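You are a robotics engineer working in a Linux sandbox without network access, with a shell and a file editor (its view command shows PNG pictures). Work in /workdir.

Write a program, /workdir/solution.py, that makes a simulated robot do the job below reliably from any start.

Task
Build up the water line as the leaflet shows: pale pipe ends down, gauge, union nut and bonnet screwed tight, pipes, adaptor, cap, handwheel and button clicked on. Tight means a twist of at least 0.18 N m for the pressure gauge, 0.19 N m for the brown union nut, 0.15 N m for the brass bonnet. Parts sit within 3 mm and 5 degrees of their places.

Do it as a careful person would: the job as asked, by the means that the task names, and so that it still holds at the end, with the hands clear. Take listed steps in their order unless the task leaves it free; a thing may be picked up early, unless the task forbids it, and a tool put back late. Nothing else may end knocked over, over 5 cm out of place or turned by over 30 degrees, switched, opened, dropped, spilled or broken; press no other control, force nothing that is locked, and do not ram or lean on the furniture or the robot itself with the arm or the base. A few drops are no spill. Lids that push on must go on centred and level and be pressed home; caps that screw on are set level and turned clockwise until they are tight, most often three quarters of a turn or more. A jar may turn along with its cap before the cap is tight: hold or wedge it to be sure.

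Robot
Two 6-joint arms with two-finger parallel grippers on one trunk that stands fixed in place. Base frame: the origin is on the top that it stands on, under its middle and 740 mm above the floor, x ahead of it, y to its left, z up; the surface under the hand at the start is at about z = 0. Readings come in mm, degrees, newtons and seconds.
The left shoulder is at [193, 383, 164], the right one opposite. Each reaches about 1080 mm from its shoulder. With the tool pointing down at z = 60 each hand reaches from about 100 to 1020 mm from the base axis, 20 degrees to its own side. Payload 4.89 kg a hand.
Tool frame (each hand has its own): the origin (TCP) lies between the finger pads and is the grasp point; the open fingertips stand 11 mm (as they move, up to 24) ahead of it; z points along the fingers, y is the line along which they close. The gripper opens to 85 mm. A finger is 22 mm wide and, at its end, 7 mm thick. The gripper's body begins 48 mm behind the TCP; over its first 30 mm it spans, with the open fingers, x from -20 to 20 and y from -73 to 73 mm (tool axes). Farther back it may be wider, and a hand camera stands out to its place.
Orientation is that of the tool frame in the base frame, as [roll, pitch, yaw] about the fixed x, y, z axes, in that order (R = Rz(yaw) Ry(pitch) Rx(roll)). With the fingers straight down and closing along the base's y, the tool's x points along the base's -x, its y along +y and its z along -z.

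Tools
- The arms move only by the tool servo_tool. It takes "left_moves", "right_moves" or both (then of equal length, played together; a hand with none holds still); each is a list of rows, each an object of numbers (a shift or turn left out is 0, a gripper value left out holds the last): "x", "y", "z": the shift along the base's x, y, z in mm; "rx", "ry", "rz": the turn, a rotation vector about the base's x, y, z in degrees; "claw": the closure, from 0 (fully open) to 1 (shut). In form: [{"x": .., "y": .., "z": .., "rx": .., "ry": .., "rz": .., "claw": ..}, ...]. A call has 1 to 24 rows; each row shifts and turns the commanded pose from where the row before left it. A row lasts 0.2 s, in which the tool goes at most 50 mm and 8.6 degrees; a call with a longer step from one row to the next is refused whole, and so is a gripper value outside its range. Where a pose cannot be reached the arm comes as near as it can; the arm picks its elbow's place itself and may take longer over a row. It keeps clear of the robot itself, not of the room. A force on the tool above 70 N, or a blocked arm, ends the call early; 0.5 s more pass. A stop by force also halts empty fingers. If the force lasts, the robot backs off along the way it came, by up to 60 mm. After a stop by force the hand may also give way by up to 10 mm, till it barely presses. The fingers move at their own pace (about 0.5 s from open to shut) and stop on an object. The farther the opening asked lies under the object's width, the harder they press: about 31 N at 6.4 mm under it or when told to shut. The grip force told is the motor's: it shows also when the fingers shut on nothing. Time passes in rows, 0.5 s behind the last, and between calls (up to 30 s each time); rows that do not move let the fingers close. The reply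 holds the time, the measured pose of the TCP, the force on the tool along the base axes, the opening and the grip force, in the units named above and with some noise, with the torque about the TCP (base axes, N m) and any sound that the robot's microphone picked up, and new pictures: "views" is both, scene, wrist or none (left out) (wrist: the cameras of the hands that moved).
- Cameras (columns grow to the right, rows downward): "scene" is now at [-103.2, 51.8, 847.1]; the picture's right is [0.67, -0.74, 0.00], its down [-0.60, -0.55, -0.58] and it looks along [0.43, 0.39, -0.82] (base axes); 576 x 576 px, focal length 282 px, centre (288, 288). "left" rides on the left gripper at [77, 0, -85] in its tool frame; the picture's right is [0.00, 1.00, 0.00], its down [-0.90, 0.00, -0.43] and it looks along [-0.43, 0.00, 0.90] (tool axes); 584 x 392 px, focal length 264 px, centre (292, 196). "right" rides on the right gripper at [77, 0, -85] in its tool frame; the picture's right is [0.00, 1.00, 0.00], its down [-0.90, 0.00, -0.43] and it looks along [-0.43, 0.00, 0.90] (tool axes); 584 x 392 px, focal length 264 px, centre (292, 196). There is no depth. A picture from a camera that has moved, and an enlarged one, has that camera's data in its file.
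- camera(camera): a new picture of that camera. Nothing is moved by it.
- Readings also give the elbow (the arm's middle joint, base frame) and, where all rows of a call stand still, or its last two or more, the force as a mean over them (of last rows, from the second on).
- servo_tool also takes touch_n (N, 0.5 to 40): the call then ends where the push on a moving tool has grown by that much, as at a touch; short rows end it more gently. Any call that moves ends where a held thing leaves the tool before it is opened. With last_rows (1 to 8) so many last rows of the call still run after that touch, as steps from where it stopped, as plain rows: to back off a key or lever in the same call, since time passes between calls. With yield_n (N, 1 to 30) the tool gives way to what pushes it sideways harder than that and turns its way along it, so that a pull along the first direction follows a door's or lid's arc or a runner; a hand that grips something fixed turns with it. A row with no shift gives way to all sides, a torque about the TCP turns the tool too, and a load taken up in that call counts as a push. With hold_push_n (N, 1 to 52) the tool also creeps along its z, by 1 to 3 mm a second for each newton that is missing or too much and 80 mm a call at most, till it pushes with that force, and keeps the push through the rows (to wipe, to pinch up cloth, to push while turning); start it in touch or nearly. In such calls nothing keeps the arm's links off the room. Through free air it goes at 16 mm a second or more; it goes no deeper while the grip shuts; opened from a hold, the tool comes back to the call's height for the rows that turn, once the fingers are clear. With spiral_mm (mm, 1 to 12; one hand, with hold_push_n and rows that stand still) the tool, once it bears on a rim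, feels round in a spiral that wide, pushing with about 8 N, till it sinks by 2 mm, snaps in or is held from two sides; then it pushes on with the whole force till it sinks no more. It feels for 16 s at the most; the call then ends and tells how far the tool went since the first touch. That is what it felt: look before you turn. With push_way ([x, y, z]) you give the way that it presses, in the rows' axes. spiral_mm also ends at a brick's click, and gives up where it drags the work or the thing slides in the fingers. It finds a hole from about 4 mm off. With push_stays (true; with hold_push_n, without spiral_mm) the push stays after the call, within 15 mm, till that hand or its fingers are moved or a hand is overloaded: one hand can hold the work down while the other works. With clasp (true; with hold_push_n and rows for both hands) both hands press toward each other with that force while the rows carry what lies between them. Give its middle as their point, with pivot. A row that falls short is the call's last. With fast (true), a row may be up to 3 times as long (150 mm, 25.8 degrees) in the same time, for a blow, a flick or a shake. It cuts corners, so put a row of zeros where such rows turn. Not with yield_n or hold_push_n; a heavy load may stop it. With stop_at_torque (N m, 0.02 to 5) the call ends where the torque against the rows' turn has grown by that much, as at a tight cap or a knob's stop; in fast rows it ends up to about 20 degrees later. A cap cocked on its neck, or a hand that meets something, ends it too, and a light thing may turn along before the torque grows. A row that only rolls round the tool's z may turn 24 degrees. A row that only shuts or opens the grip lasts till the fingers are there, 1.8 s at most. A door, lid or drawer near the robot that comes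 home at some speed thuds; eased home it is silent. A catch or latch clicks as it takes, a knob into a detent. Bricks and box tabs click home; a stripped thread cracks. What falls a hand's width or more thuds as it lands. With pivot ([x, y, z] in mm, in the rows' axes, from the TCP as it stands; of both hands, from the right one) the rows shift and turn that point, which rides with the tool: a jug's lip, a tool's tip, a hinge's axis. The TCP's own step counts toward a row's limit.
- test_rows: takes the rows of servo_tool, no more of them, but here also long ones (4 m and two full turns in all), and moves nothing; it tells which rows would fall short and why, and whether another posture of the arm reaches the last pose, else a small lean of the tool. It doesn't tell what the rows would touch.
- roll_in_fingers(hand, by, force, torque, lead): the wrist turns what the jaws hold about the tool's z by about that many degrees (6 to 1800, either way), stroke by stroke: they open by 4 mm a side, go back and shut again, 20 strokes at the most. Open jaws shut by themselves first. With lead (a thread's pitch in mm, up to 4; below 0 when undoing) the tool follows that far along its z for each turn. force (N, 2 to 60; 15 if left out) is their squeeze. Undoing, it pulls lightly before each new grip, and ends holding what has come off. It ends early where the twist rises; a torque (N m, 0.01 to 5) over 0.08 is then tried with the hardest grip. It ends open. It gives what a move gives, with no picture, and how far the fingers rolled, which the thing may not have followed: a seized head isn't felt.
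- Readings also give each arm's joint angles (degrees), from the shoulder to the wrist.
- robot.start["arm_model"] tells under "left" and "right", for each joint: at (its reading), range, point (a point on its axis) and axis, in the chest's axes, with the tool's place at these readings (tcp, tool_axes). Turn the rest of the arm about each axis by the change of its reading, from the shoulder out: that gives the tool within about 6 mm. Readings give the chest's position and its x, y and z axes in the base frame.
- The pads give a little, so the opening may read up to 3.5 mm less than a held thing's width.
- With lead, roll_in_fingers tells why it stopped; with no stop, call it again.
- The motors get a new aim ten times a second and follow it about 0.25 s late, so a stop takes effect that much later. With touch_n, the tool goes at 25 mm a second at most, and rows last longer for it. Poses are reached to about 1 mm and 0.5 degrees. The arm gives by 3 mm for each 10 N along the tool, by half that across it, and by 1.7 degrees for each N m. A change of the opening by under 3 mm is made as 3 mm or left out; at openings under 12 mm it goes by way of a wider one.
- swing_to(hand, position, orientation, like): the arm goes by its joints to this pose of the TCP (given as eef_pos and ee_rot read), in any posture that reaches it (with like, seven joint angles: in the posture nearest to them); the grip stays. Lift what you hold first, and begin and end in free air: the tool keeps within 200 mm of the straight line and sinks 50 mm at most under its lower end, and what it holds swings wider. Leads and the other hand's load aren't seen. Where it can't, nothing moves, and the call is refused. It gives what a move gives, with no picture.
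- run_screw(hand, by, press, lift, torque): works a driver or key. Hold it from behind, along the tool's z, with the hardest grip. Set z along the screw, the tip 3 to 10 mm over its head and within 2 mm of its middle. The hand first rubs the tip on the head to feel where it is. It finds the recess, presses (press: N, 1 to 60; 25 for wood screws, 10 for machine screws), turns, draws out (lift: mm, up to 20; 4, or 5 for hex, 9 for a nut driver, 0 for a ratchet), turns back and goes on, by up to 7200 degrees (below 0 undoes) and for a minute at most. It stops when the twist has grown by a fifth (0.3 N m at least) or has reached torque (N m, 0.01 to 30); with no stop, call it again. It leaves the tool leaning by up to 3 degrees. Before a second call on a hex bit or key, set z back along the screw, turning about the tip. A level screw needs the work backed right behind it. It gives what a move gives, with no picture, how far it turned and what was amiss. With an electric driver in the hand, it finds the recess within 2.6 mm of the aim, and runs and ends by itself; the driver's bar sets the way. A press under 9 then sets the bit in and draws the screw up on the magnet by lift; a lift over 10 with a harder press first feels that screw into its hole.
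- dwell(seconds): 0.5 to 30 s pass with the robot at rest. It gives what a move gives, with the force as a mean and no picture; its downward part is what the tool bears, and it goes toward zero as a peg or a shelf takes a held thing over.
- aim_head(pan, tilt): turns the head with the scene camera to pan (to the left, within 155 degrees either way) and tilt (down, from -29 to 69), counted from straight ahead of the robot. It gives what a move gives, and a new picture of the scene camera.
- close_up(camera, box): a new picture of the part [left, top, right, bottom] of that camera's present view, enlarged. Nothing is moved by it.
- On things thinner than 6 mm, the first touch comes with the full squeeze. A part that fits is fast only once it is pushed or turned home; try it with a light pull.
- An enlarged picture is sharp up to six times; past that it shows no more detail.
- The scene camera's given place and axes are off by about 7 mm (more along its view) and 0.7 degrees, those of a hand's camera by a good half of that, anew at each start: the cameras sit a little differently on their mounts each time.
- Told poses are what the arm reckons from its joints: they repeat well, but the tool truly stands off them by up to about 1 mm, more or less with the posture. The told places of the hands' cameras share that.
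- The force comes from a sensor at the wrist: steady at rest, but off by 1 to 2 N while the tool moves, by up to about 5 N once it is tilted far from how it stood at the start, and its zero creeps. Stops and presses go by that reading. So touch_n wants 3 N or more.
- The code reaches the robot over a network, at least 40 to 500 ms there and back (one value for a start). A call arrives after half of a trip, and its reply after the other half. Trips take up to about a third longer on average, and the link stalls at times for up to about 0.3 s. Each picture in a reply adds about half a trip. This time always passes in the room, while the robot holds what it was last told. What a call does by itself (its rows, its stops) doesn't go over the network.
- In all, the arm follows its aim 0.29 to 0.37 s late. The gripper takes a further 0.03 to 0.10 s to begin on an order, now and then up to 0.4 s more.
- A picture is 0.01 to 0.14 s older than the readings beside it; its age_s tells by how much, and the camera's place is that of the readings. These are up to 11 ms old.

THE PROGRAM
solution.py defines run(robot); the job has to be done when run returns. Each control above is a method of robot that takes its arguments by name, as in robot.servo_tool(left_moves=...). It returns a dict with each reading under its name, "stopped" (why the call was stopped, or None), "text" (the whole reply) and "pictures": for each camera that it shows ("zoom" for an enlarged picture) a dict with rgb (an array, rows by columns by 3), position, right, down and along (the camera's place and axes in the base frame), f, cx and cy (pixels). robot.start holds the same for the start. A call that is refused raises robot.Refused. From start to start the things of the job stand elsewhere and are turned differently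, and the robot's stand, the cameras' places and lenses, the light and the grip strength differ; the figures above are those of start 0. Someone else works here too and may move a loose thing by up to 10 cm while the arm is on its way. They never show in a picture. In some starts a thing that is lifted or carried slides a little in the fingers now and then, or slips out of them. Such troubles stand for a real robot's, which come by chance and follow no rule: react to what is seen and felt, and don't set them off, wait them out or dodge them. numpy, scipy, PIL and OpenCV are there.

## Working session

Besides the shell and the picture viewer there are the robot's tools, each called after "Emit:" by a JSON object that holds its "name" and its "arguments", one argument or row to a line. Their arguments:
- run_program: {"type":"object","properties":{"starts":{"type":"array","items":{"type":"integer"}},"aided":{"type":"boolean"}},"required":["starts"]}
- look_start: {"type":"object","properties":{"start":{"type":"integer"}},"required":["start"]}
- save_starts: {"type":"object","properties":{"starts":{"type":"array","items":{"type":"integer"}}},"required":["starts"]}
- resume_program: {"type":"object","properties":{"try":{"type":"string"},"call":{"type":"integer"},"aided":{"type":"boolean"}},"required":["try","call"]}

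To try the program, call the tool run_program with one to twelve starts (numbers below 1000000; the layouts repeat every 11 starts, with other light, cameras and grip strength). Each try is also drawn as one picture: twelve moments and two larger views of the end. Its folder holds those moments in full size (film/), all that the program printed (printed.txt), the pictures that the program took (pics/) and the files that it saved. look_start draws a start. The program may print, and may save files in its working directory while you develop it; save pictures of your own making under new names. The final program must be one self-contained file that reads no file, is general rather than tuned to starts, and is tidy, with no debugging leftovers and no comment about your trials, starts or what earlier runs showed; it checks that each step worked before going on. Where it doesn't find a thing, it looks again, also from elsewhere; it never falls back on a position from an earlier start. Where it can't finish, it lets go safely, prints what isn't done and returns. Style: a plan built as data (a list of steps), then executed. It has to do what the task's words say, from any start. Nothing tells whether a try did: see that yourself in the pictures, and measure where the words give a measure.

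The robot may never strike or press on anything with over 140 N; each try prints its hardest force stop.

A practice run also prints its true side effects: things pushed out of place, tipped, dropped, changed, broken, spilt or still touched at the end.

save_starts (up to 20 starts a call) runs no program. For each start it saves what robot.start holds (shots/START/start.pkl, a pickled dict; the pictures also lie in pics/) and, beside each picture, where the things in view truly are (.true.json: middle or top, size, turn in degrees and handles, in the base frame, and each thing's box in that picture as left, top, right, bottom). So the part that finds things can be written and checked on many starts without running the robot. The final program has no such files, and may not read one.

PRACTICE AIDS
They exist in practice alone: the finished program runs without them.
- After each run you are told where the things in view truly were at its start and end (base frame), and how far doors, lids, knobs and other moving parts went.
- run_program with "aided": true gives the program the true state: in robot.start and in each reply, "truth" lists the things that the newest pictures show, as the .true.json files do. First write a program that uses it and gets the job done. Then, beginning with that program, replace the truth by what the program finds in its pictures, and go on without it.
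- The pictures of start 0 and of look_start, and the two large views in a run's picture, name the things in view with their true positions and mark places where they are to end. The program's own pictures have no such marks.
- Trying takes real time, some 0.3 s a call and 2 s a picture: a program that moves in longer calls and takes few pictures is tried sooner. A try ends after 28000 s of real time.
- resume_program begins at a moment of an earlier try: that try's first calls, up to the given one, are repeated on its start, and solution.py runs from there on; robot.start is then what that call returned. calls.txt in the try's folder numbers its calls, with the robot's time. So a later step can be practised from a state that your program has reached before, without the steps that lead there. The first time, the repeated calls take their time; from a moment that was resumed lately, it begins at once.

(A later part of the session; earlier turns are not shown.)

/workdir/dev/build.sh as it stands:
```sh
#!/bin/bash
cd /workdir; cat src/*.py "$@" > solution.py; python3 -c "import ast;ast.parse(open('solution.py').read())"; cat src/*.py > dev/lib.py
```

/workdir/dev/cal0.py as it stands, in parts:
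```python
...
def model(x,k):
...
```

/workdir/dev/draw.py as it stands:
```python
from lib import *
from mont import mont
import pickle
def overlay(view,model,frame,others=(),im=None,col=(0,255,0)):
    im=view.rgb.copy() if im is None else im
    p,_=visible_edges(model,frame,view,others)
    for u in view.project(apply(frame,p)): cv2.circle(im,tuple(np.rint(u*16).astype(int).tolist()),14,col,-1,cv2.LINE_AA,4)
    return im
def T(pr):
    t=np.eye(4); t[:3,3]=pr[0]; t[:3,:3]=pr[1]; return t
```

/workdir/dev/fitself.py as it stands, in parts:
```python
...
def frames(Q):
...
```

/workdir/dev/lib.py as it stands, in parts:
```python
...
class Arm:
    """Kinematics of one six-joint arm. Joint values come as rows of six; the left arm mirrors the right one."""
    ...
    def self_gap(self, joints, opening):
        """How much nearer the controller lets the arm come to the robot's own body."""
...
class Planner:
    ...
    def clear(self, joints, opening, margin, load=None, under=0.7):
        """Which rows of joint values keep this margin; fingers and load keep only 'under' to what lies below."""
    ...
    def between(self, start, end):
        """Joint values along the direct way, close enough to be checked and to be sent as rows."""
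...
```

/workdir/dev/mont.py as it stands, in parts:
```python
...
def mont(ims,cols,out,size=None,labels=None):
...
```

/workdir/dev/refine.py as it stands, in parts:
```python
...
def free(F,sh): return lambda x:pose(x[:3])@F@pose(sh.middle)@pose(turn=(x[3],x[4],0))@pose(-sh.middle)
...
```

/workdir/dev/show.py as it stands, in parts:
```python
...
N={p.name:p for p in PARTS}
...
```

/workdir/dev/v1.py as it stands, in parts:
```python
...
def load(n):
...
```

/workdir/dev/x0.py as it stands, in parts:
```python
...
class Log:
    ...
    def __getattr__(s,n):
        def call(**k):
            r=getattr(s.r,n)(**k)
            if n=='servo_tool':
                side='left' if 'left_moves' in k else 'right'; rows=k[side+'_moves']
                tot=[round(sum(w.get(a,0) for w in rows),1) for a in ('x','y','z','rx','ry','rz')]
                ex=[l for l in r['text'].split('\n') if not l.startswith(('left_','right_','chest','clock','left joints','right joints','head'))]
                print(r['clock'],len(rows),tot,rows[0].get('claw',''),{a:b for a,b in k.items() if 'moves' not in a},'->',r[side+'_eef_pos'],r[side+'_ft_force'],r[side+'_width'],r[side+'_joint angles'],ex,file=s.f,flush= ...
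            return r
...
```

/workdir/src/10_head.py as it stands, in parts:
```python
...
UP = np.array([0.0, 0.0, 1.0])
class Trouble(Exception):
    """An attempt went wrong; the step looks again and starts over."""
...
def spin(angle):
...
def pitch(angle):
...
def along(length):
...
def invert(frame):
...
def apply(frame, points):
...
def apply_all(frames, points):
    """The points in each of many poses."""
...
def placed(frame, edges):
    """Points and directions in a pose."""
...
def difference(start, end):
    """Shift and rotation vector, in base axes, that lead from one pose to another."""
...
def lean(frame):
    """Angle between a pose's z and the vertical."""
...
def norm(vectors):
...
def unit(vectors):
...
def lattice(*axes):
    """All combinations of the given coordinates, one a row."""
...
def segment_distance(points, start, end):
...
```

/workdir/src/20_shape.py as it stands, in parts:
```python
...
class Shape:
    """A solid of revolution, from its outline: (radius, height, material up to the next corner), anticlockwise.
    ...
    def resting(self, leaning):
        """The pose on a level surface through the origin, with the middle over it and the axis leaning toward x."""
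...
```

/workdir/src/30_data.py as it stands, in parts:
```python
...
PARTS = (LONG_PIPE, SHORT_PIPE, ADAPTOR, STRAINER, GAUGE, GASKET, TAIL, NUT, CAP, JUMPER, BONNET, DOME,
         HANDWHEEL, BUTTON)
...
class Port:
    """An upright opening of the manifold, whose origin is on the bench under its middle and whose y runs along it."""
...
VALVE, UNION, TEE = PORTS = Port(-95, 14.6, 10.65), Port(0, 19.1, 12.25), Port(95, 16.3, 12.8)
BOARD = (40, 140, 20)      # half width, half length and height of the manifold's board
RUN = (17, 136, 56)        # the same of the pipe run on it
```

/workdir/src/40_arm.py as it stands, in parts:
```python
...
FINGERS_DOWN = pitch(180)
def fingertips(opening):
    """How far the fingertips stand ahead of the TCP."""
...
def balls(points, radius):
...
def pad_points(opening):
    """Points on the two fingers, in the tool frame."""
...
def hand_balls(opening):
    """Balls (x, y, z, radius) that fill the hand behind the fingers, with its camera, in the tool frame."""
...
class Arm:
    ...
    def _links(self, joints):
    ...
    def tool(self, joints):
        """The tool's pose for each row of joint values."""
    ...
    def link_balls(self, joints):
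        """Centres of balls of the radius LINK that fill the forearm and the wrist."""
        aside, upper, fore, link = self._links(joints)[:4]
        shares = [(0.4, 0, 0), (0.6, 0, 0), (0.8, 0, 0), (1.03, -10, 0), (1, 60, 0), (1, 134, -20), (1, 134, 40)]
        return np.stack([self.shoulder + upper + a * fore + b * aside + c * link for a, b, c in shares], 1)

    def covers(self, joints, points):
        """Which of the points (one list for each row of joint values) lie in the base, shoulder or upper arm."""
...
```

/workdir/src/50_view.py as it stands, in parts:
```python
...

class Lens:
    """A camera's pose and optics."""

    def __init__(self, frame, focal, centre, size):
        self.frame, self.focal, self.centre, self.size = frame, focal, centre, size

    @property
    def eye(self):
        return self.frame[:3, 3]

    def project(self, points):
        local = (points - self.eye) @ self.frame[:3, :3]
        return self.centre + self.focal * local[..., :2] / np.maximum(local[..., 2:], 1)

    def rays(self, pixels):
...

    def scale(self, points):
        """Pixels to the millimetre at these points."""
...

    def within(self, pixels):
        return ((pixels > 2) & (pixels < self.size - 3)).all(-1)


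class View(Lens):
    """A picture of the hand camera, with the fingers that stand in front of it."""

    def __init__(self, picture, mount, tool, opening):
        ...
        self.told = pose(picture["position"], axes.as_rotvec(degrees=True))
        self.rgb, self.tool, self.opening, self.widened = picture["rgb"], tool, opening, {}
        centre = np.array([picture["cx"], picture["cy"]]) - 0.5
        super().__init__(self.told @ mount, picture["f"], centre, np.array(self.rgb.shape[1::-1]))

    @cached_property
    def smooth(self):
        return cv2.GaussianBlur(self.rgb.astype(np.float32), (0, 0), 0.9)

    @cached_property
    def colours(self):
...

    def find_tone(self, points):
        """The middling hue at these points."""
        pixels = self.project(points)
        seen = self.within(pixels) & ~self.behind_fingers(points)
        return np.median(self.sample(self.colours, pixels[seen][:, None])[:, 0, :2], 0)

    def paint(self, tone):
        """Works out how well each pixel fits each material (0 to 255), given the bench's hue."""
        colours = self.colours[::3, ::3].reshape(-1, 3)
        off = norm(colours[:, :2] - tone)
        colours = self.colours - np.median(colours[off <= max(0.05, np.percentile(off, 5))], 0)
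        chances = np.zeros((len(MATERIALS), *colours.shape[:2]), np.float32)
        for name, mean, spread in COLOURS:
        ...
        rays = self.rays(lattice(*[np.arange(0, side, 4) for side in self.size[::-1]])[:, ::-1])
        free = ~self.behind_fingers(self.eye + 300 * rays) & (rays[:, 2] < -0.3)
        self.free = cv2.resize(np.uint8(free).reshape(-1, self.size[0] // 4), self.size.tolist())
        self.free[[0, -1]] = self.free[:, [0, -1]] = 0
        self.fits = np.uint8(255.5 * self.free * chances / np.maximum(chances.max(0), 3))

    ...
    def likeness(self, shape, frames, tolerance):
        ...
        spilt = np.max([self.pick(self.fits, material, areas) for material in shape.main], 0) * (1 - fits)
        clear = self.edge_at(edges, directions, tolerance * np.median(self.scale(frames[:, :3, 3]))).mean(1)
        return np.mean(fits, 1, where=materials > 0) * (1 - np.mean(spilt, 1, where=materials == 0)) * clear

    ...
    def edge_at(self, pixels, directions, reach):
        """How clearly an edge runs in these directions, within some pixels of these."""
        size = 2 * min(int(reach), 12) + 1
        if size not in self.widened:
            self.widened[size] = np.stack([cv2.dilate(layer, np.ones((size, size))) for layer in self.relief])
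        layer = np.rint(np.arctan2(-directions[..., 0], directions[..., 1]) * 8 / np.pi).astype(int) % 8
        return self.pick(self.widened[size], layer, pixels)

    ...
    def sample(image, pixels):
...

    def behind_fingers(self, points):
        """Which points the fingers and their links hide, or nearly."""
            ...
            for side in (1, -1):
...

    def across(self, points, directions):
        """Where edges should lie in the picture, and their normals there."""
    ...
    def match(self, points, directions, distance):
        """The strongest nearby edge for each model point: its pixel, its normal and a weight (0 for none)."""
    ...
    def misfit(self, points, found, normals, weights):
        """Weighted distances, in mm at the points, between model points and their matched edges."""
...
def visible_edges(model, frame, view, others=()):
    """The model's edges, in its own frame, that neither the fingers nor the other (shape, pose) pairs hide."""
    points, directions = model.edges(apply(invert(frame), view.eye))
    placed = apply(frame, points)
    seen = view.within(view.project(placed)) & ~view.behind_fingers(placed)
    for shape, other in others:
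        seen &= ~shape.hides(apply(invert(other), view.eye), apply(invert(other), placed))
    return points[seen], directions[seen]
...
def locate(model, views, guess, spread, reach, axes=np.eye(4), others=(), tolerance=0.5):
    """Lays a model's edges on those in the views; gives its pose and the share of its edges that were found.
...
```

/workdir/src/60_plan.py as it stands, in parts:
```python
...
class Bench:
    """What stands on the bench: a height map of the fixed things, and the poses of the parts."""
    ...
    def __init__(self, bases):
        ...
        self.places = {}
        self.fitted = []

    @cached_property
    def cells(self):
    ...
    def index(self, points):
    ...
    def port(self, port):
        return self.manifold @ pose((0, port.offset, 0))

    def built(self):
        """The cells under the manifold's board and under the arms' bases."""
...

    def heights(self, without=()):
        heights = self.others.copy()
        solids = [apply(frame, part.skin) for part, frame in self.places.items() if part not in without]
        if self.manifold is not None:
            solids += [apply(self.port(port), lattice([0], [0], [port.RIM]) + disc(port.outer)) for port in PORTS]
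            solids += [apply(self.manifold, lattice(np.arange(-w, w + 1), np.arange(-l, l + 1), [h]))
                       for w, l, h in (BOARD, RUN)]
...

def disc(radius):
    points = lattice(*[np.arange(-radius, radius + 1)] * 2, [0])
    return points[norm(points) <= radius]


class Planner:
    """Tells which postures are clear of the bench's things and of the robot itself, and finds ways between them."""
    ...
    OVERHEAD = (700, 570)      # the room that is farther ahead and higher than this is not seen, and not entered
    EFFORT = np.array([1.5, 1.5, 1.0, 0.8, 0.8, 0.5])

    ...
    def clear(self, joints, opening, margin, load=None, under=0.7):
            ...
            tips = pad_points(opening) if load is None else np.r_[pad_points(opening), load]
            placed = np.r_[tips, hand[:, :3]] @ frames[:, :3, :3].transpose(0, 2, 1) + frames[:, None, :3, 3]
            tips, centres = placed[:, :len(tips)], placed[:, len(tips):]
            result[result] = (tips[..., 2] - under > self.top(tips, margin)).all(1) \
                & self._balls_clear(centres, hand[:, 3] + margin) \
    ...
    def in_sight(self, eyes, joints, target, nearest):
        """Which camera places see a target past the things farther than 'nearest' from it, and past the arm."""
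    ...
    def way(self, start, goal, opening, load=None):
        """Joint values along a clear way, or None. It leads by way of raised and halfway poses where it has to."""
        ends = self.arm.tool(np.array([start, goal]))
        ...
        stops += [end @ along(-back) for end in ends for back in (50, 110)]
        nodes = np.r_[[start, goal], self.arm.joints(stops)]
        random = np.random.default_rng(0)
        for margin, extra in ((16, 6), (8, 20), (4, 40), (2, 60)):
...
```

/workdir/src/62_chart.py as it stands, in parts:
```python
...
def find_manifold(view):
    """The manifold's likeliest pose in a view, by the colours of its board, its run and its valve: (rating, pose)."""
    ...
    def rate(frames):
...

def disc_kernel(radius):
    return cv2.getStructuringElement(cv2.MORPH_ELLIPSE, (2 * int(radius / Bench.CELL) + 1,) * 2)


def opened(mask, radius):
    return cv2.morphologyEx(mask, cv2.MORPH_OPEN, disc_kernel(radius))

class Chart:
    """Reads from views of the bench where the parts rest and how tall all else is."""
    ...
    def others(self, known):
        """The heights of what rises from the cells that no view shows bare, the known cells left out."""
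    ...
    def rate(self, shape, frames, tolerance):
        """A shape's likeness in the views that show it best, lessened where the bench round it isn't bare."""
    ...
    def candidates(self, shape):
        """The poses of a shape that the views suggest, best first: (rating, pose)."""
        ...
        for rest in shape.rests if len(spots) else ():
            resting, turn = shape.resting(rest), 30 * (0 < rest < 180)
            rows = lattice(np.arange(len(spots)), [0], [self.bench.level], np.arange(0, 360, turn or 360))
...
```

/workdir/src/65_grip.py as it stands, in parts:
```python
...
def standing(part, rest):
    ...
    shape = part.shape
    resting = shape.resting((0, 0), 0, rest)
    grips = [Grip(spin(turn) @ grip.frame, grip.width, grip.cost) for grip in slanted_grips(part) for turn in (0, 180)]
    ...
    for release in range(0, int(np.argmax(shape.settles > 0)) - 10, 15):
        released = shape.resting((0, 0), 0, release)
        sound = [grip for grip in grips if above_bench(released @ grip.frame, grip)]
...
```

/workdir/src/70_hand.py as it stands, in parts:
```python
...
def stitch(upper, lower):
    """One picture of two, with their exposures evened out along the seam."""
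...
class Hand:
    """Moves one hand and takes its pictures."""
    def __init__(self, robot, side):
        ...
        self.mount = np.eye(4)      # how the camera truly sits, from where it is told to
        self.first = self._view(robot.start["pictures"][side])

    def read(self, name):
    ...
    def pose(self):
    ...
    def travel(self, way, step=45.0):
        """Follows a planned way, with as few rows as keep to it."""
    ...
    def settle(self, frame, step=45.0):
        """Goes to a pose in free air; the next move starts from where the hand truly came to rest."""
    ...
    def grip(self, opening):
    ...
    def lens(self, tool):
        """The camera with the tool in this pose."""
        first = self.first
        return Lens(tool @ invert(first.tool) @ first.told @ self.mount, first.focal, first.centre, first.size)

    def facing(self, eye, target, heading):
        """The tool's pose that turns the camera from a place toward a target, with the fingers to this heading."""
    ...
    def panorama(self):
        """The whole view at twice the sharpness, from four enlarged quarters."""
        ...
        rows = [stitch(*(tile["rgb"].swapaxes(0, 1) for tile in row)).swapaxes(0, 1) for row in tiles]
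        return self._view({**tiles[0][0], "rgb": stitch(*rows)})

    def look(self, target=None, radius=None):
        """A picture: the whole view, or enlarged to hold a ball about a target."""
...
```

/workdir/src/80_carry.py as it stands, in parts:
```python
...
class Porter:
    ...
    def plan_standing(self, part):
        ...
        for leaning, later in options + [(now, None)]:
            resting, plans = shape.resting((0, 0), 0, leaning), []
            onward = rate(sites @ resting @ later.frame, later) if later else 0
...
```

```bash
cd /workdir && python3 - <<'E'
import re
def sub(p,a,b,n=1):
    s=open(p).read(); assert a in s,(p,a); open(p,'w').write(s.replace(a,b) if n==0 else s.replace(a,b,n))

# ---- data: rims of the manifold
sub('src/30_data.py','''BOARD = (40''','''

class Rims:
    """The rims of all three ports, as one model."""
    middle, reach = Port.middle, 115

    @staticmethod
    def edges(eye):
        rims = [placed(port.frame, port.edges(eye - port.frame[:3, 3])) for port in PORTS]
        return [np.concatenate(series) for series in zip(*rims)]


BOARD = (40''')
sub('src/30_data.py','''    @cached_property
    def shape(self):
        return Shape((self.inner''','''    @property
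    def frame(self):
        return pose((0, self.offset, 0))

    @cached_property
    def shape(self):
        return Shape((self.inner''')

# ---- arm: upper arm balls, whole body
sub('src/40_arm.py','''        """Centres of balls of the radius LINK that fill the forearm and the wrist."""
        aside, upper, fore, link = self._links(joints)[:4]
        shares = [(0.4, 0, 0), (0.6, 0, 0), (0.8, 0, 0), (1.03, -10, 0), (1, 60, 0), (1, 134, -20), (1, 134, 40)]
        return np.stack([self.shoulder + upper + a * fore + b * aside + c * link for a, b, c in shares], 1)
''','''        """Centres of balls of the radius LINK that fill the arm from the elbow to the wrist."""
        aside, upper, fore, link = self._links(joints)[:4]
        shares = [(0, 138, 0), (0, 60, 0), (0, 0, 0), (0.2, 0, 0), (0.4, 0, 0), (0.6, 0, 0), (0.8, 0, 0),
                  (1.03, -10, 0), (1, 60, 0), (1, 134, -20), (1, 134, 40)]
        return np.stack([self.shoulder + upper + a * fore + b * aside + c * link for a, b, c in shares], 1)

    def body(self, joints, opening):
        """Balls (x, y, z, radius) that fill the whole arm in one posture."""
        aside, upper = (vector[0] for vector in self._links([joints])[:2])
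        near = [self.shoulder + a * upper + b * aside for a, b in np.r_[[[0, 0], [0, 70]], lattice([0, 0.25, 0.5, 0.75], [138])]]
        hand = np.r_[hand_balls(opening), balls(pad_points(opening), 3)]
        hand[:, :3] = apply(self.tool([joints])[0], hand[:, :3])
        return np.r_[balls(np.r_[near, self.link_balls([joints])[0]], self.LINK + 10), hand]
''')

# ---- view
sub('src/50_view.py','''    @cached_property
    def colours(self):''','''    @property
    def colours(self):''')
sub('src/50_view.py','''        colours = self.colours[::3, ::3].reshape(-1, 3)
        off = norm(colours[:, :2] - tone)
        colours = self.colours - np.median(colours[off <= max(0.05, np.percentile(off, 5))], 0)
''','''        colours = self.colours
        off = norm(colours[::3, ::3, :2] - tone)
        colours -= np.median(colours[::3, ::3][off <= max(0.05, np.percentile(off, 5))], 0)
''')
sub('src/50_view.py','tolerance * np.median(self.scale(frames[:, :3, 3]))','tolerance * self.focal / self.eye[2]')
sub('src/50_view.py','''        size = 2 * min(int(reach), 12) + 1
        if size not in self.widened:
            self.widened[size] = np.stack([cv2.dilate(layer, np.ones((size, size))) for layer in self.relief])
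''','''        size = 2 * int(reach) + 1
        if size not in self.widened:
            self.widened = dict(list(self.widened.items())[-1:])
            self.widened[size] = np.stack([cv2.dilate(layer, np.ones((size, size))) for layer in self.relief])
''')
s=open('src/50_view.py').read()
a=s.index('    def behind_fingers'); b=s.index('    def across')
s=s[:a]+s[b:]
s=s.replace('''class Lens:''','''def behind_fingers(tool, opening, eye, points):
    """Which points the fingers and their links hide from the eye, or nearly."""
    half, tip = opening / 2, fingertips(opening)
    eye, points = apply(invert(tool), eye), apply(invert(tool), points)
    hidden = np.zeros(len(points), bool)
    for box in ([(-12, half - 1, tip - 45), (12, half + 14, tip + 1)],
                [(-21, half - 6, -90), (21, half + 36, tip - 38)], [(-24, -1, -90), (24, 45, -46)]):
        for side in (1, -1):
            with np.errstate(divide="ignore", invalid="ignore"):
                cuts = (np.array(box)[:, None] * [1, side, 1] - eye) / (points - eye)
            enter, leave = cuts.min(0).max(1), cuts.max(0).min(1)
            hidden |= (enter < leave) & (enter < 1)
    return hidden


class Lens:''')
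s=s.replace('''    """A camera's pose and optics."""

    def __init__(self, frame, focal, centre, size):
        self.frame, self.focal, self.centre, self.size = frame, focal, centre, size
''','''    """A hand camera's pose and optics, with the fingers that stand in front of it."""

    def __init__(self, frame, focal, centre, size, tool, opening):
        self.frame, self.focal, self.centre, self.size = frame, focal, centre, size
        self.tool, self.opening = tool, opening
''')
s=s.replace('''(pixels < self.size - 3)).all(-1)
''','''(pixels < self.size - 3)).all(-1)

    def sees(self, points):
        return self.within(self.project(points)) & ~behind_fingers(self.tool, self.opening, self.eye, points)
''')
s=s.replace('"""A picture of the hand camera, with the fingers that stand in front of it."""','"""A picture of a hand camera."""')
s=s.replace('self.rgb, self.tool, self.opening, self.widened = picture["rgb"], tool, opening, {}','self.rgb, self.widened, self.fits = picture["rgb"], {}, None')
s=s.replace('np.array(self.rgb.shape[1::-1]))','np.array(self.rgb.shape[1::-1]), tool, opening)')
s=s.replace('''        pixels = self.project(points)
        seen = self.within(pixels) & ~self.behind_fingers(points)
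        return np.median(self.sample(self.colours, pixels[seen][:, None])[:, 0, :2], 0)''','''        return np.median(self.sample(self.colours, self.project(points[self.sees(points)])[:, None])[:, 0, :2], 0)''')
s=s.replace('''        free = ~self.behind_fingers(self.eye + 300 * rays) & (rays[:, 2] < -0.3)
        self.free = cv2.resize(np.uint8(free).reshape(-1, self.size[0] // 4), self.size.tolist())
        self.free[[0, -1]] = self.free[:, [0, -1]] = 0
        self.fits = np.uint8(255.5 * self.free * chances''','''        free = np.uint8(self.sees(self.eye + 300 * rays) & (rays[:, 2] < -0.3)).reshape(-1, self.size[0] // 4)
        free[-1] = free[:, -1] = 0
        self.fits = np.uint8(255.5 * cv2.resize(free, self.size.tolist()) * chances''')
s=s.replace('''    placed = apply(frame, points)
    seen = view.within(view.project(placed)) & ~view.behind_fingers(placed)
''','''    seen = view.sees(apply(frame, points))
''').replace('apply(invert(other), placed))','apply(invert(other) @ frame, points))')
open('src/50_view.py','w').write(s)

sub('src/70_hand.py','first.focal, first.centre, first.size)','first.focal, first.centre, first.size,\n                    tool, self.opening)')
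sub('src/70_hand.py','"rgb": stitch(*rows)}','"rgb": np.uint8(np.minimum(stitch(*rows) + 0.5, 255))}')
sub('src/70_hand.py','''        self.first = self._view''','''        self.tone = None            # the bench's hue in this camera
        self.first = self._view''')

# ---- bench
s=open('src/60_plan.py').read()
s=s.replace('''        self.fitted = []
''','''        self.fitted = []
        self.idle = np.empty((0, 4))      # balls that fill the arm which stands still
''')
s=s.replace('return self.manifold @ pose((0, port.offset, 0))','return self.manifold @ port.frame')
s=s.replace('''        if self.manifold is not None:
            solids += [apply(self.port(port), lattice([0], [0], [port.RIM]) + disc(port.outer)) for port in PORTS]
''','''        solids += [ball[:3] + disc(ball[3]) + ball[3] * UP for ball in self.idle]
        if self.manifold is not None:
            solids += [apply(self.port(port), disc(port.outer) + port.middle) for port in PORTS]
''')
s=s.replace('''def disc(radius):
    points = lattice(*[np.arange(-radius, radius + 1)] * 2, [0])''','''@cache
def disc(radius):
    points = lattice(*[np.linspace(-radius, radius, int(1.4 * radius) + 2)] * 2, [0])''')
s=s.replace('''    def heights(self''','''    def covered(self, margin):
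        """The cells under the parts, or within a margin of them."""
        cells = np.zeros(self.SIZE, np.uint8)
        for part, frame in self.places.items():
            cv2.fillConvexPoly(cells, cv2.convexHull(np.column_stack(self.index(apply(frame, part.skin))[::-1])), 1)
        return cv2.dilate(cells, disc_kernel(margin)) > 0

    def heights(self''')
s=s.replace('''class Planner:''','''def disc_kernel(radius):
    return cv2.getStructuringElement(cv2.MORPH_ELLIPSE, (2 * int(radius / Bench.CELL) + 1,) * 2)


class Planner:''')
s=s.replace('''            placed = np.r_[tips, hand[:, :3]] @ frames[:, :3, :3].transpose(0, 2, 1) + frames[:, None, :3, 3]
            tips, centres = placed[:, :len(tips)], placed[:, len(tips):]
''','''            tips, centres = apply_all(frames, tips), apply_all(frames, hand[:, :3])
''')
open('src/60_plan.py','w').write(s)

s=open('src/62_chart.py').read()
a=s.index('def disc_kernel'); b=s.index('def opened')
s=s[:a]+s[b:]
s+='''
    def find(self, parts, doubts):
        """Gives each part the place that suits it best, and no two the same; doubts are (part, pose) found wrong."""
        offers = [(rating * 0.6 ** sum(part is doubted and overlap(part, frame, part, other) for doubted, other in doubts),
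                   part, frame) for part in parts for rating, frame in self.candidates(part.shape)]
        places = {}
        for rating, part, frame in sorted(offers, key=lambda offer: -offer[0]):
            if rating > 0.2 and part not in places and not any(overlap(part, frame, *other) for other in places.items()):
                places[part] = frame
        return places
'''
s=s.replace('''class Chart:''','''def overlap(part, frame, other, other_frame):
    """Whether one of two parts has its middle over the other."""
    axes = [apply(pose, [[0, 0, 0], [0.01, 0, shape.height]])[:, :2] for shape, pose in ((part.shape, frame), (other.shape, other_frame))]
    return segment_distance(axes[0].mean(0), *axes[1]) < other.shape.radius \\
        or segment_distance(axes[1].mean(0), *axes[0]) < part.shape.radius


class Chart:''')
open('src/62_chart.py','w').write(s)

s=open('src/65_grip.py').read()
s=s.replace('shape.resting((0, 0), 0, rest)','shape.resting(rest)').replace('shape.resting((0, 0), 0, release)','shape.resting(release)')
open('src/65_grip.py','w').write(s)
sub('src/80_carry.py','shape.resting((0, 0), 0, leaning)','shape.resting(leaning)')
E
cat > src/75_scout.py <<'E'
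# ---------------------------------------------------------------- looking and measuring

class Scout:
    """Finds things and measures them with the camera of the working hand, and moves the hands through free air."""

    NARROW = 14      # the opening at which the fingers hide least
    HIGH = 450       # the camera's height over the bench in a survey

    def __init__(self, robot):
        self.hand, self.other = Hand(robot, "left"), Hand(robot, "right")
        self.bench = Bench([self.hand.arm.shoulder, self.other.arm.shoulder])
        self.doubts = []

    def change_hands(self):
        self.hand, self.other = self.other, self.hand
        self.bench.idle = self.other.arm.body(self.other.joints, self.other.opening)

    def planner(self, without=()):
        return Planner(self.hand.arm, self.bench, without)

    def go(self, frame, load=None):
        """Brings the hand to a pose by a clear way."""
        hand = self.hand
        goal = hand.arm.joints([frame])[0]
        way = self.planner().way(hand.joints, goal, hand.opening, load) if np.isfinite(goal[0]) else None
        if way is None:
            raise Trouble("there is no clear way for the arm")
        hand.travel(way, 45 if load is None else 30)

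    def park(self):
        """Takes the hand high up and out to its own side."""
        base = self.hand.arm.shoulder
        self.go(pose((base[0] + 240, base[1] + 340 * np.sign(base[1]), Bench.TALLEST + 90)) @ FINGERS_DOWN)

    def visit(self, target, slope, distance, headings):
        """Turns the camera on a target, at a slope from straight down, along the first heading that is free."""
        hand, planner = self.hand, self.planner()
        eyes = np.array([apply(pose(target) @ spin(heading) @ pitch(-slope), distance * UP) for heading in headings])
        tools = np.array([hand.facing(eye, target, heading) for eye, heading in zip(eyes, headings)])
        costs = planner.rate(tools[:, None], hand.opening) + 4 * np.arange(len(tools))
        costs[~planner.in_sight(eyes, hand.arm.joints(tools), target, 35) | (costs > 100)] = np.inf
        if np.isfinite(costs.min()):
            self.go(tools[costs.argmin()])
        return np.isfinite(costs.min())

    def begin(self):
        """Finds the manifold, takes the arm that stands before it as the working one, and charts the bench."""
        for hand in (self.hand, self.other):
            hand.settle(along(max(0, Bench.TALLEST + 70 - hand.pose[2, 3])) @ hand.pose)
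            hand.grip(self.NARROW)
        for _ in range(2):
            self.change_hands()
            self.park()
        for ahead in (280, 280, 400, 400):
            below = self.hand.arm.shoulder * [1, 1, 0] + [ahead, 0, 0]
            self.go(self.hand.facing(below + (self.HIGH + 30) * UP, below, 0))
            view = self.hand.panorama()
            self.hand.tone = view.find_tone(below + lattice(np.arange(-180, 150, 8), np.arange(-300, 300, 8), [0]))
            view.paint(self.hand.tone)
            rating, guess = find_manifold(view)
            if rating > 0.25 and guess[1, 3] * below[1] > 0:
                break
            self.park()
            self.change_hands()
        else:
            raise Trouble("the manifold is not to be seen")
        guess = locate(Rims, [view], guess, [10, 10, 5, 0, 0, 3], [16, 16, 6, 0, 0, 5], tolerance=1.3)[0]
        self.bench.manifold = along(-guess[2, 3]) @ guess
        views = [view] + self.survey(10)
        self.calibrate(views, 14)
        self.bench.others = Chart(self.bench, views).others(self.bench.built())
        self.calibrate(views + self.view_ports(), 4)
        self.chart(views)

    def survey(self, count, focus=None):
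        """Views from high up that show each place round the manifold, and most of all a focus, from several sides."""
        hand, middle = self.hand, self.bench.manifold[:3, 3]
        hand.grip(self.NARROW)
        marks = lattice(np.arange(40, 641, 60), middle[1] + np.arange(-480, 481, 60), [10])
        weights = np.ones(len(marks)) if focus is None else 1 + 8 * np.exp(-(norm(marks - focus) / 90) ** 2)
        eyes = lattice(np.arange(140, 641, 100), middle[1] + np.arange(-500, 501, 100), [self.HIGH])
        tools = np.array([hand.facing(eye, (eye + lean_in * (middle - eye)) * [1, 1, 0], heading)
                          for eye in eyes for lean_in in (0, 0.4) for heading in range(0, 360, 45)])
        tools = tools[self.planner().rate(tools[:, None], hand.opening) < 15]
        joints, lenses = hand.arm.joints(tools), [hand.lens(tool) for tool in tools]
        sights = np.array([lens.eye - marks for lens in lenses])
        lines = marks + np.linspace(0.1, 0.9, 7)[:, None, None] * sights[:, None]
        hidden = hand.arm.covers(joints, lines.reshape(len(tools), -1, 3)).reshape(lines.shape[:3]).any(1)
        worth = np.array([lens.sees(marks) for lens in lenses]) * ~hidden * (self.HIGH / norm(sights)) ** 3
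        chosen = []
        for _ in range(count):
            chosen.append((worth @ weights).argmax())
            alike = np.minimum(1, norm(unit(sights) - unit(sights[chosen[-1]])) / 0.6)
            worth = worth * (1 - np.minimum(1, 1.5 * worth[chosen[-1]] ** 0.25) * (1 - 0.7 * alike))
        views = []
        while chosen:
            nearest = min(chosen, key=lambda index: np.abs(joints[index] - hand.joints) @ Planner.EFFORT)
            chosen.remove(nearest)
            self.go(tools[nearest])
            views.append(hand.panorama())
            views[-1].paint(hand.tone)
        return views

    def view_ports(self):
        """Close views of the ports' rims from several sides."""
        views = []
        for heading, slope, distance in ((0, 10, 260), (90, 40, 200), (150, 10, 230), (-90, 40, 200),
                                         (-150, 20, 200), (0, 5, 170)):
            if self.visit(apply(self.bench.manifold, Port.middle), slope, distance, heading + np.array([0, 15, -15, 30, -30])):
                views += [self.hand.look(apply(self.bench.port(port), port.middle), 34) for port in PORTS]
        return views

    def calibrate(self, views, error):
        """Works out how the camera sits and where the manifold stands, from views of its rims that may be so far off."""
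        hand, bench = self.hand, self.bench
        mount, manifold, values = hand.mount, bench.manifold, np.zeros(10)

        def adopt(values):
            hand.mount, bench.manifold = mount @ pose(values[:3], values[3:6]), manifold @ pose(values[6:9], values[9] * UP)
            bench.level = bench.manifold[2, 3]
            for view in views:
                view.frame = view.told @ hand.mount

        def residuals(values):
            adopt(values)
            misfits = [view.misfit(apply(bench.manifold, points), *match) for view, points, match in seen]
            return np.concatenate(misfits + [values[:3] / 5, 2 * values[3:6], [bench.level]])

        for reach, distance in ((error, 1.5), (4, 1.5), (0, 1), (0, 0.6), (0, 0.6)):
            seen = []
            for view in views:
                edges, found = visible_edges(Rims, bench.manifold, view), bench.manifold
                if len(edges[0]) > 50:
                    if reach:
                        found = locate(Rims, [view], found, [20, 20, 0, 0, 0, 0], [reach, reach, 0, 0, 0, 0],
                                       view.frame, tolerance=0.8)[0]
                    seen.append((view, edges[0], view.match(*placed(found, edges), distance)))
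            fit = least_squares(residuals, values, loss="soft_l1", f_scale=distance / 3)
            values = fit.x
            adopt(values)
        if np.median(np.abs(fit.fun)) > 0.4:
            raise Trouble("the manifold's ports can't be made out")

    def chart(self, views):
        """Reads anew where the loose parts rest and how tall all else is."""
        bench = self.bench
        chart = Chart(bench, views)
        bench.places = {part: bench.places[part] for part in bench.fitted}
        bench.places |= chart.find([part for part in PARTS if part not in bench.fitted], self.doubts)
        bench.others = chart.others(bench.built() | bench.covered(6))
E
sed -i 's/Lens.__init__(v,d\[.frame.\],d\[.focal.\],d\[.centre.\],np.array(d\[.rgb.\].shape\[1::-1\]))/Lens.__init__(v,d["frame"],d["focal"],d["centre"],np.array(d["rgb"].shape[1::-1]),d["tool"],d["opening"])/' dev/show.py
cat > dev/s3.py <<'E'
import pickle,time,resource
np.set_printoptions(suppress=True,precision=2)
def dump(v,**k): return dict(rgb=v.rgb,told=v.told,frame=v.frame,focal=v.focal,centre=v.centre,tool=v.tool,opening=v.opening,**k)
def run(robot):
    s=Scout(robot); S=[]; T={}; old=Hand.panorama
    def pan(h):
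        v=old(h); S.append((v,h.side,h.joints))
        for t in robot.camera(camera=h.side)['truth']: T[t['name'],tuple(t['centre'])]=t
        return v
    Hand.panorama=pan; t=time.process_time()
    try: s.begin()
    except Trouble as e: print('TROUBLE',e)
    b=s.bench; o=[]; TT={t['name']:t for t in T.values()}
    for p in PARTS:
        if p not in b.places: o.append(p.name+' missing'); continue
        d=norm(apply(b.places[p],p.shape.middle)[:2]-TT[p.name]['centre'][:2])
        if d>4 or abs(lean(b.places[p])-TT[p.name]['tilt'])>10: o.append(f'{p.name} {d:.0f} {lean(b.places[p]):.0f}')
    print(s.hand.side,b.manifold[:3,3],difference(np.eye(4),s.hand.mount),o,'cpu',round(time.process_time()-t),'clock',s.hand.reading['clock'],'MB',resource.getrusage(0).ru_maxrss//1024)
    pickle.dump(dict(shots=[dump(v,side=sd,joints=j,tag='') for v,sd,j in S],truth=list(T.values()),start={k:v for k,v in robot.start.items() if k!='pictures'},side=s.hand.side,tone=s.hand.tone,mount=s.hand.mount,manifold=b.manifold,others=b.others,idle=b.idle,joints=s.hand.joints,places={p.name:f for p,f in b.places.items()}),open('survey.pkl','wb'))
E
dev/build.sh dev/s3.py; grep -n "behind_fingers" src/*.py
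```

```text
src/50_view.py:3:def behind_fingers(tool, opening, eye, points):
src/50_view.py:44:        return self.within(self.project(points)) & ~behind_fingers(self.tool, self.opening, self.eye, points)
```

Emit:
{"name": "run_program", "arguments": {
  "starts": [0],
  "aided": true
}}

```text
start 0: the program ran to its end; ended at 80 s after 53 calls; force stops 0; side effects: none; picture: runs/029_start0/film.png
truly, at the start (base frame, mm): orange strainer washer middle [411.0, 508.0, 8.0], turned 0.0 degrees; black union gasket middle [147.0, 696.0, 6.0], turned 123.0 degrees; brown union tail middle [179.0, 589.0, 18.0], turned -28.0 degrees; chrome cover dome middle [61.0, 264.0, 12.0], turned 90.0 degrees; long brown pipe middle [256.0, 608.0, 13.0], turned -121.0 degrees; blue adaptor middle [367.0, 322.0, 17.0], turned -54.0 degrees; brass bonnet middle [367.0, 94.0, 13.0], turned -74.0 degrees; brown union nut middle [222.0, 141.0, 12.0], turned -81.0 degrees; pressure gauge middle [344.0, 712.0, 23.0], turned -81.0 degrees; short brown pipe middle [162.0, 482.0, 13.0], turned -131.0 degrees; red handwheel middle [361.0, 197.0, 11.0], turned -62.0 degrees; white test cap middle [525.0, 608.0, 13.0], turned 73.0 degrees; orange socket tester middle [250.0, 775.0, 35.0], turned -90.0 degrees; white dimmer knob middle [180.0, 770.0, 8.0], turned -90.0 degrees; blue dimmer module middle [180.0, 840.0, 21.0], turned -85.0 degrees; white cover plate middle [335.0, 885.0, 6.0], turned -95.0 degrees
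truly, at the end (base frame, mm): orange strainer washer middle [411.0, 508.0, 8.0], turned 0.0 degrees; black union gasket middle [147.0, 696.0, 6.0], turned 123.0 degrees; brown union tail middle [179.0, 589.0, 18.0], turned -28.0 degrees; chrome cover dome middle [61.0, 264.0, 12.0], turned 90.0 degrees; long brown pipe middle [256.0, 608.0, 13.0], turned -121.0 degrees; blue adaptor middle [367.0, 322.0, 17.0], turned -54.0 degrees; brass bonnet middle [367.0, 94.0, 13.0], turned -74.0 degrees; brown union nut middle [222.0, 141.0, 12.0], turned -81.0 degrees; pressure gauge middle [344.0, 712.0, 23.0], turned -81.0 degrees; short brown pipe middle [162.0, 482.0, 13.0], turned -131.0 degrees; red handwheel middle [361.0, 197.0, 11.0], turned -62.0 degrees; white test cap middle [525.0, 608.0, 13.0], turned 73.0 degrees; blue index button middle [290.0, 118.0, 7.0], turned -40.0 degrees; leaflet middle [564.0, 1080.0, 133.0], turned -90.0 degrees; white cover plate middle [335.0, 885.0, 6.0], turned -95.0 degrees
TROUBLE there is no clear way for the arm
left [294.66 372.33   0.  ] [0. 0. 0. 0. 0. 0.] ['long brown pipe missing', 'short brown pipe missing', 'blue adaptor missing', 'orange strainer washer missing', 'pressure gauge missing', 'black union gasket missing', 'brown union tail missing', 'brown union nut missing', 'white test cap missing', 'brass jumper missing', 'brass bonnet missing', 'chrome cover dome missing', 'red handwheel missing', 'blue index button missing'] cpu 6 clock 77.2 MB 553
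```

```bash
cd /workdir/dev && cat > fake.py <<'E'
"kinematic stand-in for the robot: no physics, no pictures"
from show import *
np.set_printoptions(suppress=True,precision=2,linewidth=160)
class Fake:
    def __init__(s,start=None):
        s.start=start or pickle.load(open('/workdir/shots/0/start.pkl','rb')); s.r={k:v for k,v in s.start.items()}; s.arms={d:Arm(d,s.start) for d in('left','right')}; s.rows=0
        s.r['stopped']=None; s.r['text']=''
    def put(s,d,T):
        q=s.arms[d].joints([T])[0]
        s.r=dict(s.r); s.r[d+'_eef_pos']=T[:3,3]; s.r[d+'_ee_rot']=Rotation.from_matrix(T[:3,:3]).as_euler('xyz',degrees=True); s.r[d+'_joint angles']=np.insert(q,2,0)
        assert np.isfinite(q[0]),'unreachable'
    def servo_tool(s,**k):
        d='left' if 'left_moves' in k else 'right'
        T=pose(s.r[d+'_eef_pos'],Rotation.from_euler('xyz',s.r[d+'_ee_rot'],degrees=True).as_rotvec(degrees=True)); w=s.r[d+'_width']
        for r in k[d+'_moves']:
            v=np.array([r.get(a,0) for a in('x','y','z','rx','ry','rz')]); T=pose(T[:3,3]+v[:3],v[3:])@pose(-T[:3,3])@T; s.rows+=1
            if 'claw' in r: w=85*(1-r['claw'])
        s.put(d,T); s.r[d+'_width']=w
        return s.r
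E
cat > f1.py <<'E'
from fake import *
D=pickle.load(open('/workdir/runs/029_start0/survey.pkl','rb'))
for d in D['shots']: print(d['frame'][:3,3].round(),d['joints'].round())
r=Fake(); s=Scout(r)
for h in (s.hand,s.other): h.settle(along(350-h.pose[2,3])@h.pose); h.grip(14)
for _ in range(2): s.change_hands(); s.park()
s.go(D['shots'][0]['tool']); s.bench.manifold=D['manifold']
class V: 
    def paint(s,t): pass
Hand.panorama=lambda h:V()
old=Planner.way
def way(p,a,b,o,l=None):
    w=old(p,a,b,o,l); print(a.round(),b.round(),p.arm.tool(np.array([b]))[0,:3,3].round(),None if w is None else len(w))
    if w is None:
        q=p.between(a,b); print([int(p.clear(q[i:i+1],o,2,l,2)[0]) for i in range(len(q))]); print(p.arm.self_gap(q,o).round()); print(p.arm.tool(q)[:,2,3].round())
    return w
Planner.way=way
s.survey(10)
E
python3 f1.py
```

```text
[340. 421. 479.] [-19. -12.  94.  59.  98. -18.]
[440. 372. 450.] [-10.   5.  84.  57.  95.  -8.]
[641. 374. 451.] [-11.  -4.  95. 100.  88. 170.]
[442. 672. 450.] [-68. -18. 106.  81.  68. 113.]
[141. 672. 451.] [-125.  -58.  119.   66.   77.  146.]
[339. 872. 450.] [-62.  22.  62.  50. 104. -64.]
[641. 872. 451.] [-59.  49.  19.  34.  67.  77.]
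[-19. -12.  94.  59.  98. -17.] [-9.  5. 84. 57. 95. -8.] [458. 372. 337.] 9
[-9.  5. 84. 57. 95. -8.] [-10.  -3.  95.  99.  88. 170.] [577. 372. 355.] 60
[-10.  -3.  95.  99.  88. 170.] [-68. -18. 106.  81.  67. 113.] [394. 645. 349.] 28
[-68. -18. 106.  81.  67. 113.] [-125.  -57.  119.   66.   78.  147.] [153. 613. 353.] 22
[-125.  -57.  119.   66.   78.  147.] [-62.  22.  61.  50. 104. -63.] [368. 827. 349.] 71
[-62.  22.  61.  50. 104. -63.] [-59.  49.  19.  34.  67.  77.] [587. 851. 351.] 47
[-59.  49.  19.  34.  67.  77.] [ 31.  28.  51.  69.  82. 121.] [521. -54. 364.] None
[1, 1, 1, 1, 1, 1, 1, 1, 0, 0, 0, 0, 0, 0, 0, 0, 0, 0, 0, 0, 0, 0, 0, 0, 0, 0, 0, 0, 0, 0, 0, 0, 0, 0, 0, 0, 0, 0, 0, 0, 0, 0, 0, 0, 0, 0, 0, 0, 0, 0, 0, 0, 0, 0, 0, 0, 0, 0, 0, 0, 0, 0, 0, 0, 0, 0, 0, 0, 0, 0, 0, 0, 0, 0, 0, 1, 1, 1, 1, 1, 1, 1, 1]
[165. 166. 166. 166. 166. 167. 167. 167. 168. 168. 168. 168. 169. 169. 169. 169. 170. 170. 170. 171. 171. 171. 171. 172. 172. 172. 172. 173. 173. 173. 173.
 174. 174. 174. 174. 175. 175. 175. 175. 175. 176. 176. 176. 176. 176. 177. 177. 177. 177. 177. 177. 178. 178. 178. 178. 178. 178. 178. 178. 179. 179. 179.
 179. 179. 179. 179. 179. 179. 179. 179. 179. 179. 179. 179. 179. 179. 179. 179. 179. 179. 179. 179. 179.]
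[351. 351. 351. 352. 352. 352. 352. 352. 352. 352. 353. 353. 353. 353. 353. 353. 353. 354. 354. 354. 354. 354. 354. 354. 354. 355. 355. 355. 355. 355. 355.
 356. 356. 356. 356. 356. 356. 356. 357. 357. 357. 357. 357. 357. 358. 358. 358. 358. 358. 358. 358. 359. 359. 359. 359. 359. 360. 360. 360. 360. 360. 360.
 361. 361. 361. 361. 361. 361. 362. 362. 362. 362. 362. 363. 363. 363. 363. 363. 364. 364. 364. 364. 364.]Traceback (most recent call last):
  File "/workdir/dev/f1.py", line 18, in <module>
    s.survey(10)
    ~~~~~~~~^^^^
  File "/workdir/dev/lib.py", line 1339, in survey
    self.go(tools[nearest])
    ~~~~~~~^^^^^^^^^^^^^^^^
  File "/workdir/dev/lib.py", line 1267, in go
    raise Trouble("there is no clear way for the arm")
lib.Trouble: there is no clear way for the arm
```

```bash
cd /workdir && python3 - <<'E'
def sub(p,a,b,n=1):
    s=open(p).read(); assert a in s,(p,a); open(p,'w').write(s.replace(a,b) if n==0 else s.replace(a,b,n))
sub('src/60_plan.py','''        nodes = np.r_[[start, goal], self.arm.joints(stops)]
''','''        drawn_in = np.linspace(start, goal, 3)
        drawn_in[:, 1:5] = self.DRAWN_IN
        nodes = np.r_[[start, goal], self.arm.joints(stops), drawn_in]
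''')
sub('src/60_plan.py','''    EFFORT =''','''    DRAWN_IN = (-8, 86, 78, 90)      # the four middle joints with the hand high up, near the shoulder
    EFFORT =''')
sub('src/60_plan.py','It leads by way of raised and halfway poses where it has to.','It leads by raised and halfway poses where it has to.')
E
dev/build.sh dev/s3.py; cd dev; python3 f1.py | tail -4; python3 -c "
from fake import *
a=Fake().arms['left']; print(a.tool(np.array([[0,-8,86,78,90,0]])))"
```

```text
[-59.  49.  19.  34.  67.  77.] [ 31.  28.  51.  69.  82. 121.] [521. -54. 364.] 93
[ 31.  28.  51.  69.  82. 121.] [ 67.   6.  86.  81. 113. -66.] [217. -50. 340.] 63
[ 67.   6.  86.  81. 113. -66.] [  39.   -7.  101.   99.  113. -145.] [394.  99. 349.] 27
[  39.   -7.  101.   99.  113. -145.] [  62.  -58.  129.   83.  121. -123.] [123. 282. 337.] 29
[[[ -1.    -0.    -0.   484.39]
  [ -0.     1.    -0.   286.1 ]
  [  0.    -0.    -1.   424.17]
  [  0.     0.     0.     1.  ]]]
```

Emit:
{"name": "run_program", "arguments": {
  "starts": [0,8],
  "aided": true
}}

```text
start 0: the program ran to its end; ended at 162 s after 102 calls; force stops 0; side effects: none; picture: runs/030_start0/film.png
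truly, at the start (base frame, mm): orange strainer washer middle [411.0, 508.0, 8.0], turned 0.0 degrees; black union gasket middle [147.0, 696.0, 6.0], turned 123.0 degrees; brown union tail middle [179.0, 589.0, 18.0], turned -28.0 degrees; chrome cover dome middle [61.0, 264.0, 12.0], turned 90.0 degrees; long brown pipe middle [256.0, 608.0, 13.0], turned -121.0 degrees; blue adaptor middle [367.0, 322.0, 17.0], turned -54.0 degrees; brass bonnet middle [367.0, 94.0, 13.0], turned -74.0 degrees; brown union nut middle [222.0, 141.0, 12.0], turned -81.0 degrees; pressure gauge middle [344.0, 712.0, 23.0], turned -81.0 degrees; short brown pipe middle [162.0, 482.0, 13.0], turned -131.0 degrees; red handwheel middle [361.0, 197.0, 11.0], turned -62.0 degrees; white test cap middle [525.0, 608.0, 13.0], turned 73.0 degrees; orange socket tester middle [250.0, 775.0, 35.0], turned -90.0 degrees; white dimmer knob middle [180.0, 770.0, 8.0], turned -90.0 degrees; blue dimmer module middle [180.0, 840.0, 21.0], turned -85.0 degrees; white cover plate middle [335.0, 885.0, 6.0], turned -95.0 degrees
truly, at the end (base frame, mm): orange strainer washer middle [411.0, 508.0, 8.0], turned 0.0 degrees; black union gasket middle [147.0, 696.0, 6.0], turned 123.0 degrees; brown union tail middle [179.0, 589.0, 18.0], turned -28.0 degrees; brass jumper middle [232.0, 317.0, 15.0], turned 106.0 degrees; chrome cover dome middle [61.0, 264.0, 12.0], turned 90.0 degrees; long brown pipe middle [256.0, 608.0, 13.0], turned -121.0 degrees; blue adaptor middle [367.0, 322.0, 17.0], turned -54.0 degrees; brass bonnet middle [367.0, 94.0, 13.0], turned -74.0 degrees; brown union nut middle [222.0, 141.0, 12.0], turned -81.0 degrees; pressure gauge middle [344.0, 712.0, 23.0], turned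 -81.0 degrees; short brown pipe middle [162.0, 482.0, 13.0], turned -131.0 degrees; red handwheel middle [361.0, 197.0, 11.0], turned -62.0 degrees; white test cap middle [525.0, 608.0, 13.0], turned 73.0 degrees; blue index button middle [290.0, 118.0, 7.0], turned -40.0 degrees; leaflet middle [563.0, 348.0, 133.0], turned -91.0 degrees; orange socket tester middle [250.0, 775.0, 35.0], turned -90.0 degrees
left [290.55 374.72  -0.25] [ 1.12 -3.78  0.38  0.1   0.16 -0.11] ['chrome cover dome 12 0'] cpu 47 clock 159.5 MB 678

start 8: the program ran to its end; ended at 168 s after 111 calls; force stops 0; side effects: none; picture: runs/030_start8/film.png
truly, at the start (base frame, mm): orange strainer washer middle [318.0, -55.0, 8.0], turned 165.0 degrees; black union gasket middle [183.0, -313.0, 6.0], turned 104.0 degrees; brown union tail middle [407.0, -225.0, 18.0], turned 91.0 degrees; brass jumper middle [258.0, -461.0, 15.0], turned -77.0 degrees; chrome cover dome middle [420.0, -322.0, 12.0], turned 55.0 degrees; long brown pipe middle [268.0, 14.0, 13.0], turned 91.0 degrees; blue adaptor middle [101.0, -105.0, 17.0], turned 165.0 degrees; brass bonnet middle [218.0, -528.0, 13.0], turned 53.0 degrees; brown union nut middle [261.0, -370.0, 12.0], turned 11.0 degrees; pressure gauge middle [233.0, -148.0, 23.0], turned 66.0 degrees; short brown pipe middle [562.0, 5.0, 13.0], turned -91.0 degrees; red handwheel middle [354.0, -514.0, 11.0], turned -67.0 degrees; white test cap middle [445.0, -147.0, 13.0], turned 54.0 degrees; blue index button middle [422.0, -534.0, 7.0], turned -99.0 degrees; orange socket tester middle [300.0, 125.0, 35.0], turned -90.0 degrees; green cross spacer middle [260.0, -805.0, 13.0], turned -90.0 degrees
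truly, at the end (base frame, mm): orange strainer washer middle [318.0, -55.0, 8.0], turned 165.0 degrees; black union gasket middle [183.0, -313.0, 6.0], turned 104.0 degrees; brown union tail middle [407.0, -225.0, 18.0], turned 91.0 degrees; brass jumper middle [258.0, -461.0, 15.0], turned -77.0 degrees; chrome cover dome middle [420.0, -322.0, 12.0], turned 55.0 degrees; long brown pipe middle [268.0, 14.0, 13.0], turned 91.0 degrees; blue adaptor middle [101.0, -105.0, 17.0], turned 165.0 degrees; brass bonnet middle [218.0, -528.0, 13.0], turned 53.0 degrees; brown union nut middle [261.0, -370.0, 12.0], turned 11.0 degrees; pressure gauge middle [233.0, -148.0, 23.0], turned 66.0 degrees; short brown pipe middle [562.0, 5.0, 13.0], turned -91.0 degrees; red handwheel middle [354.0, -514.0, 11.0], turned -67.0 degrees; white test cap middle [445.0, -147.0, 13.0], turned 54.0 degrees; blue index button middle [422.0, -534.0, 7.0], turned -99.0 degrees; leaflet middle [618.0, -256.0, 133.0], turned -90.0 degrees; orange socket tester middle [300.0, 125.0, 35.0], turned -90.0 degrees
right [ 339.91 -274.95    0.56] [ 3.94  0.55 -2.99  0.15 -0.15 -0.05] [] cpu 46 clock 166.2 MB 702
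```

```bash
cd /workdir/dev && cat > v11.py <<'E'
from show import *
import glob
def mapim(D):
    b=Bench([np.array([60,420]),np.array([60,-420])]); b.manifold=D['manifold']; b.others=D['others']; b.places={N[k]:f for k,f in D['places'].items()}; b.idle=D['idle']
    H=b.heights(); im=cv2.applyColorMap((np.sqrt(np.clip(H,0,280)/280)*255).astype(np.uint8),cv2.COLORMAP_TURBO)[...,::-1].copy(); im[H<=0]=0; im[b.covered(0)]=255
    j=int((b.manifold[1,3]+1100)/2); j0=max(0,j-290); return im[40:440,j0:j0+580]
if __name__=='__main__':
  if sys.argv[1]=='views':
    D=pickle.load(open(glob.glob(f'/workdir/runs/{sys.argv[2]}/survey.pkl')[0],'rb'))
    mont([d['rgb'] for d in D['shots'] if d['side']==D['side']]+[cv2.resize(mapim(D),None,fx=1.96,fy=1.96)],4,'/tmp/a.png',400)
  else:
    F=sorted(glob.glob(f'/workdir/runs/{sys.argv[2]}/survey.pkl')); mont([mapim(pickle.load(open(f,'rb'))) for f in F],3,'/tmp/a.png',int(sys.argv[3]),[f.split('/')[-2] for f in F])
E
python3 v11.py views 030_start0
```

```text
(no output)
```

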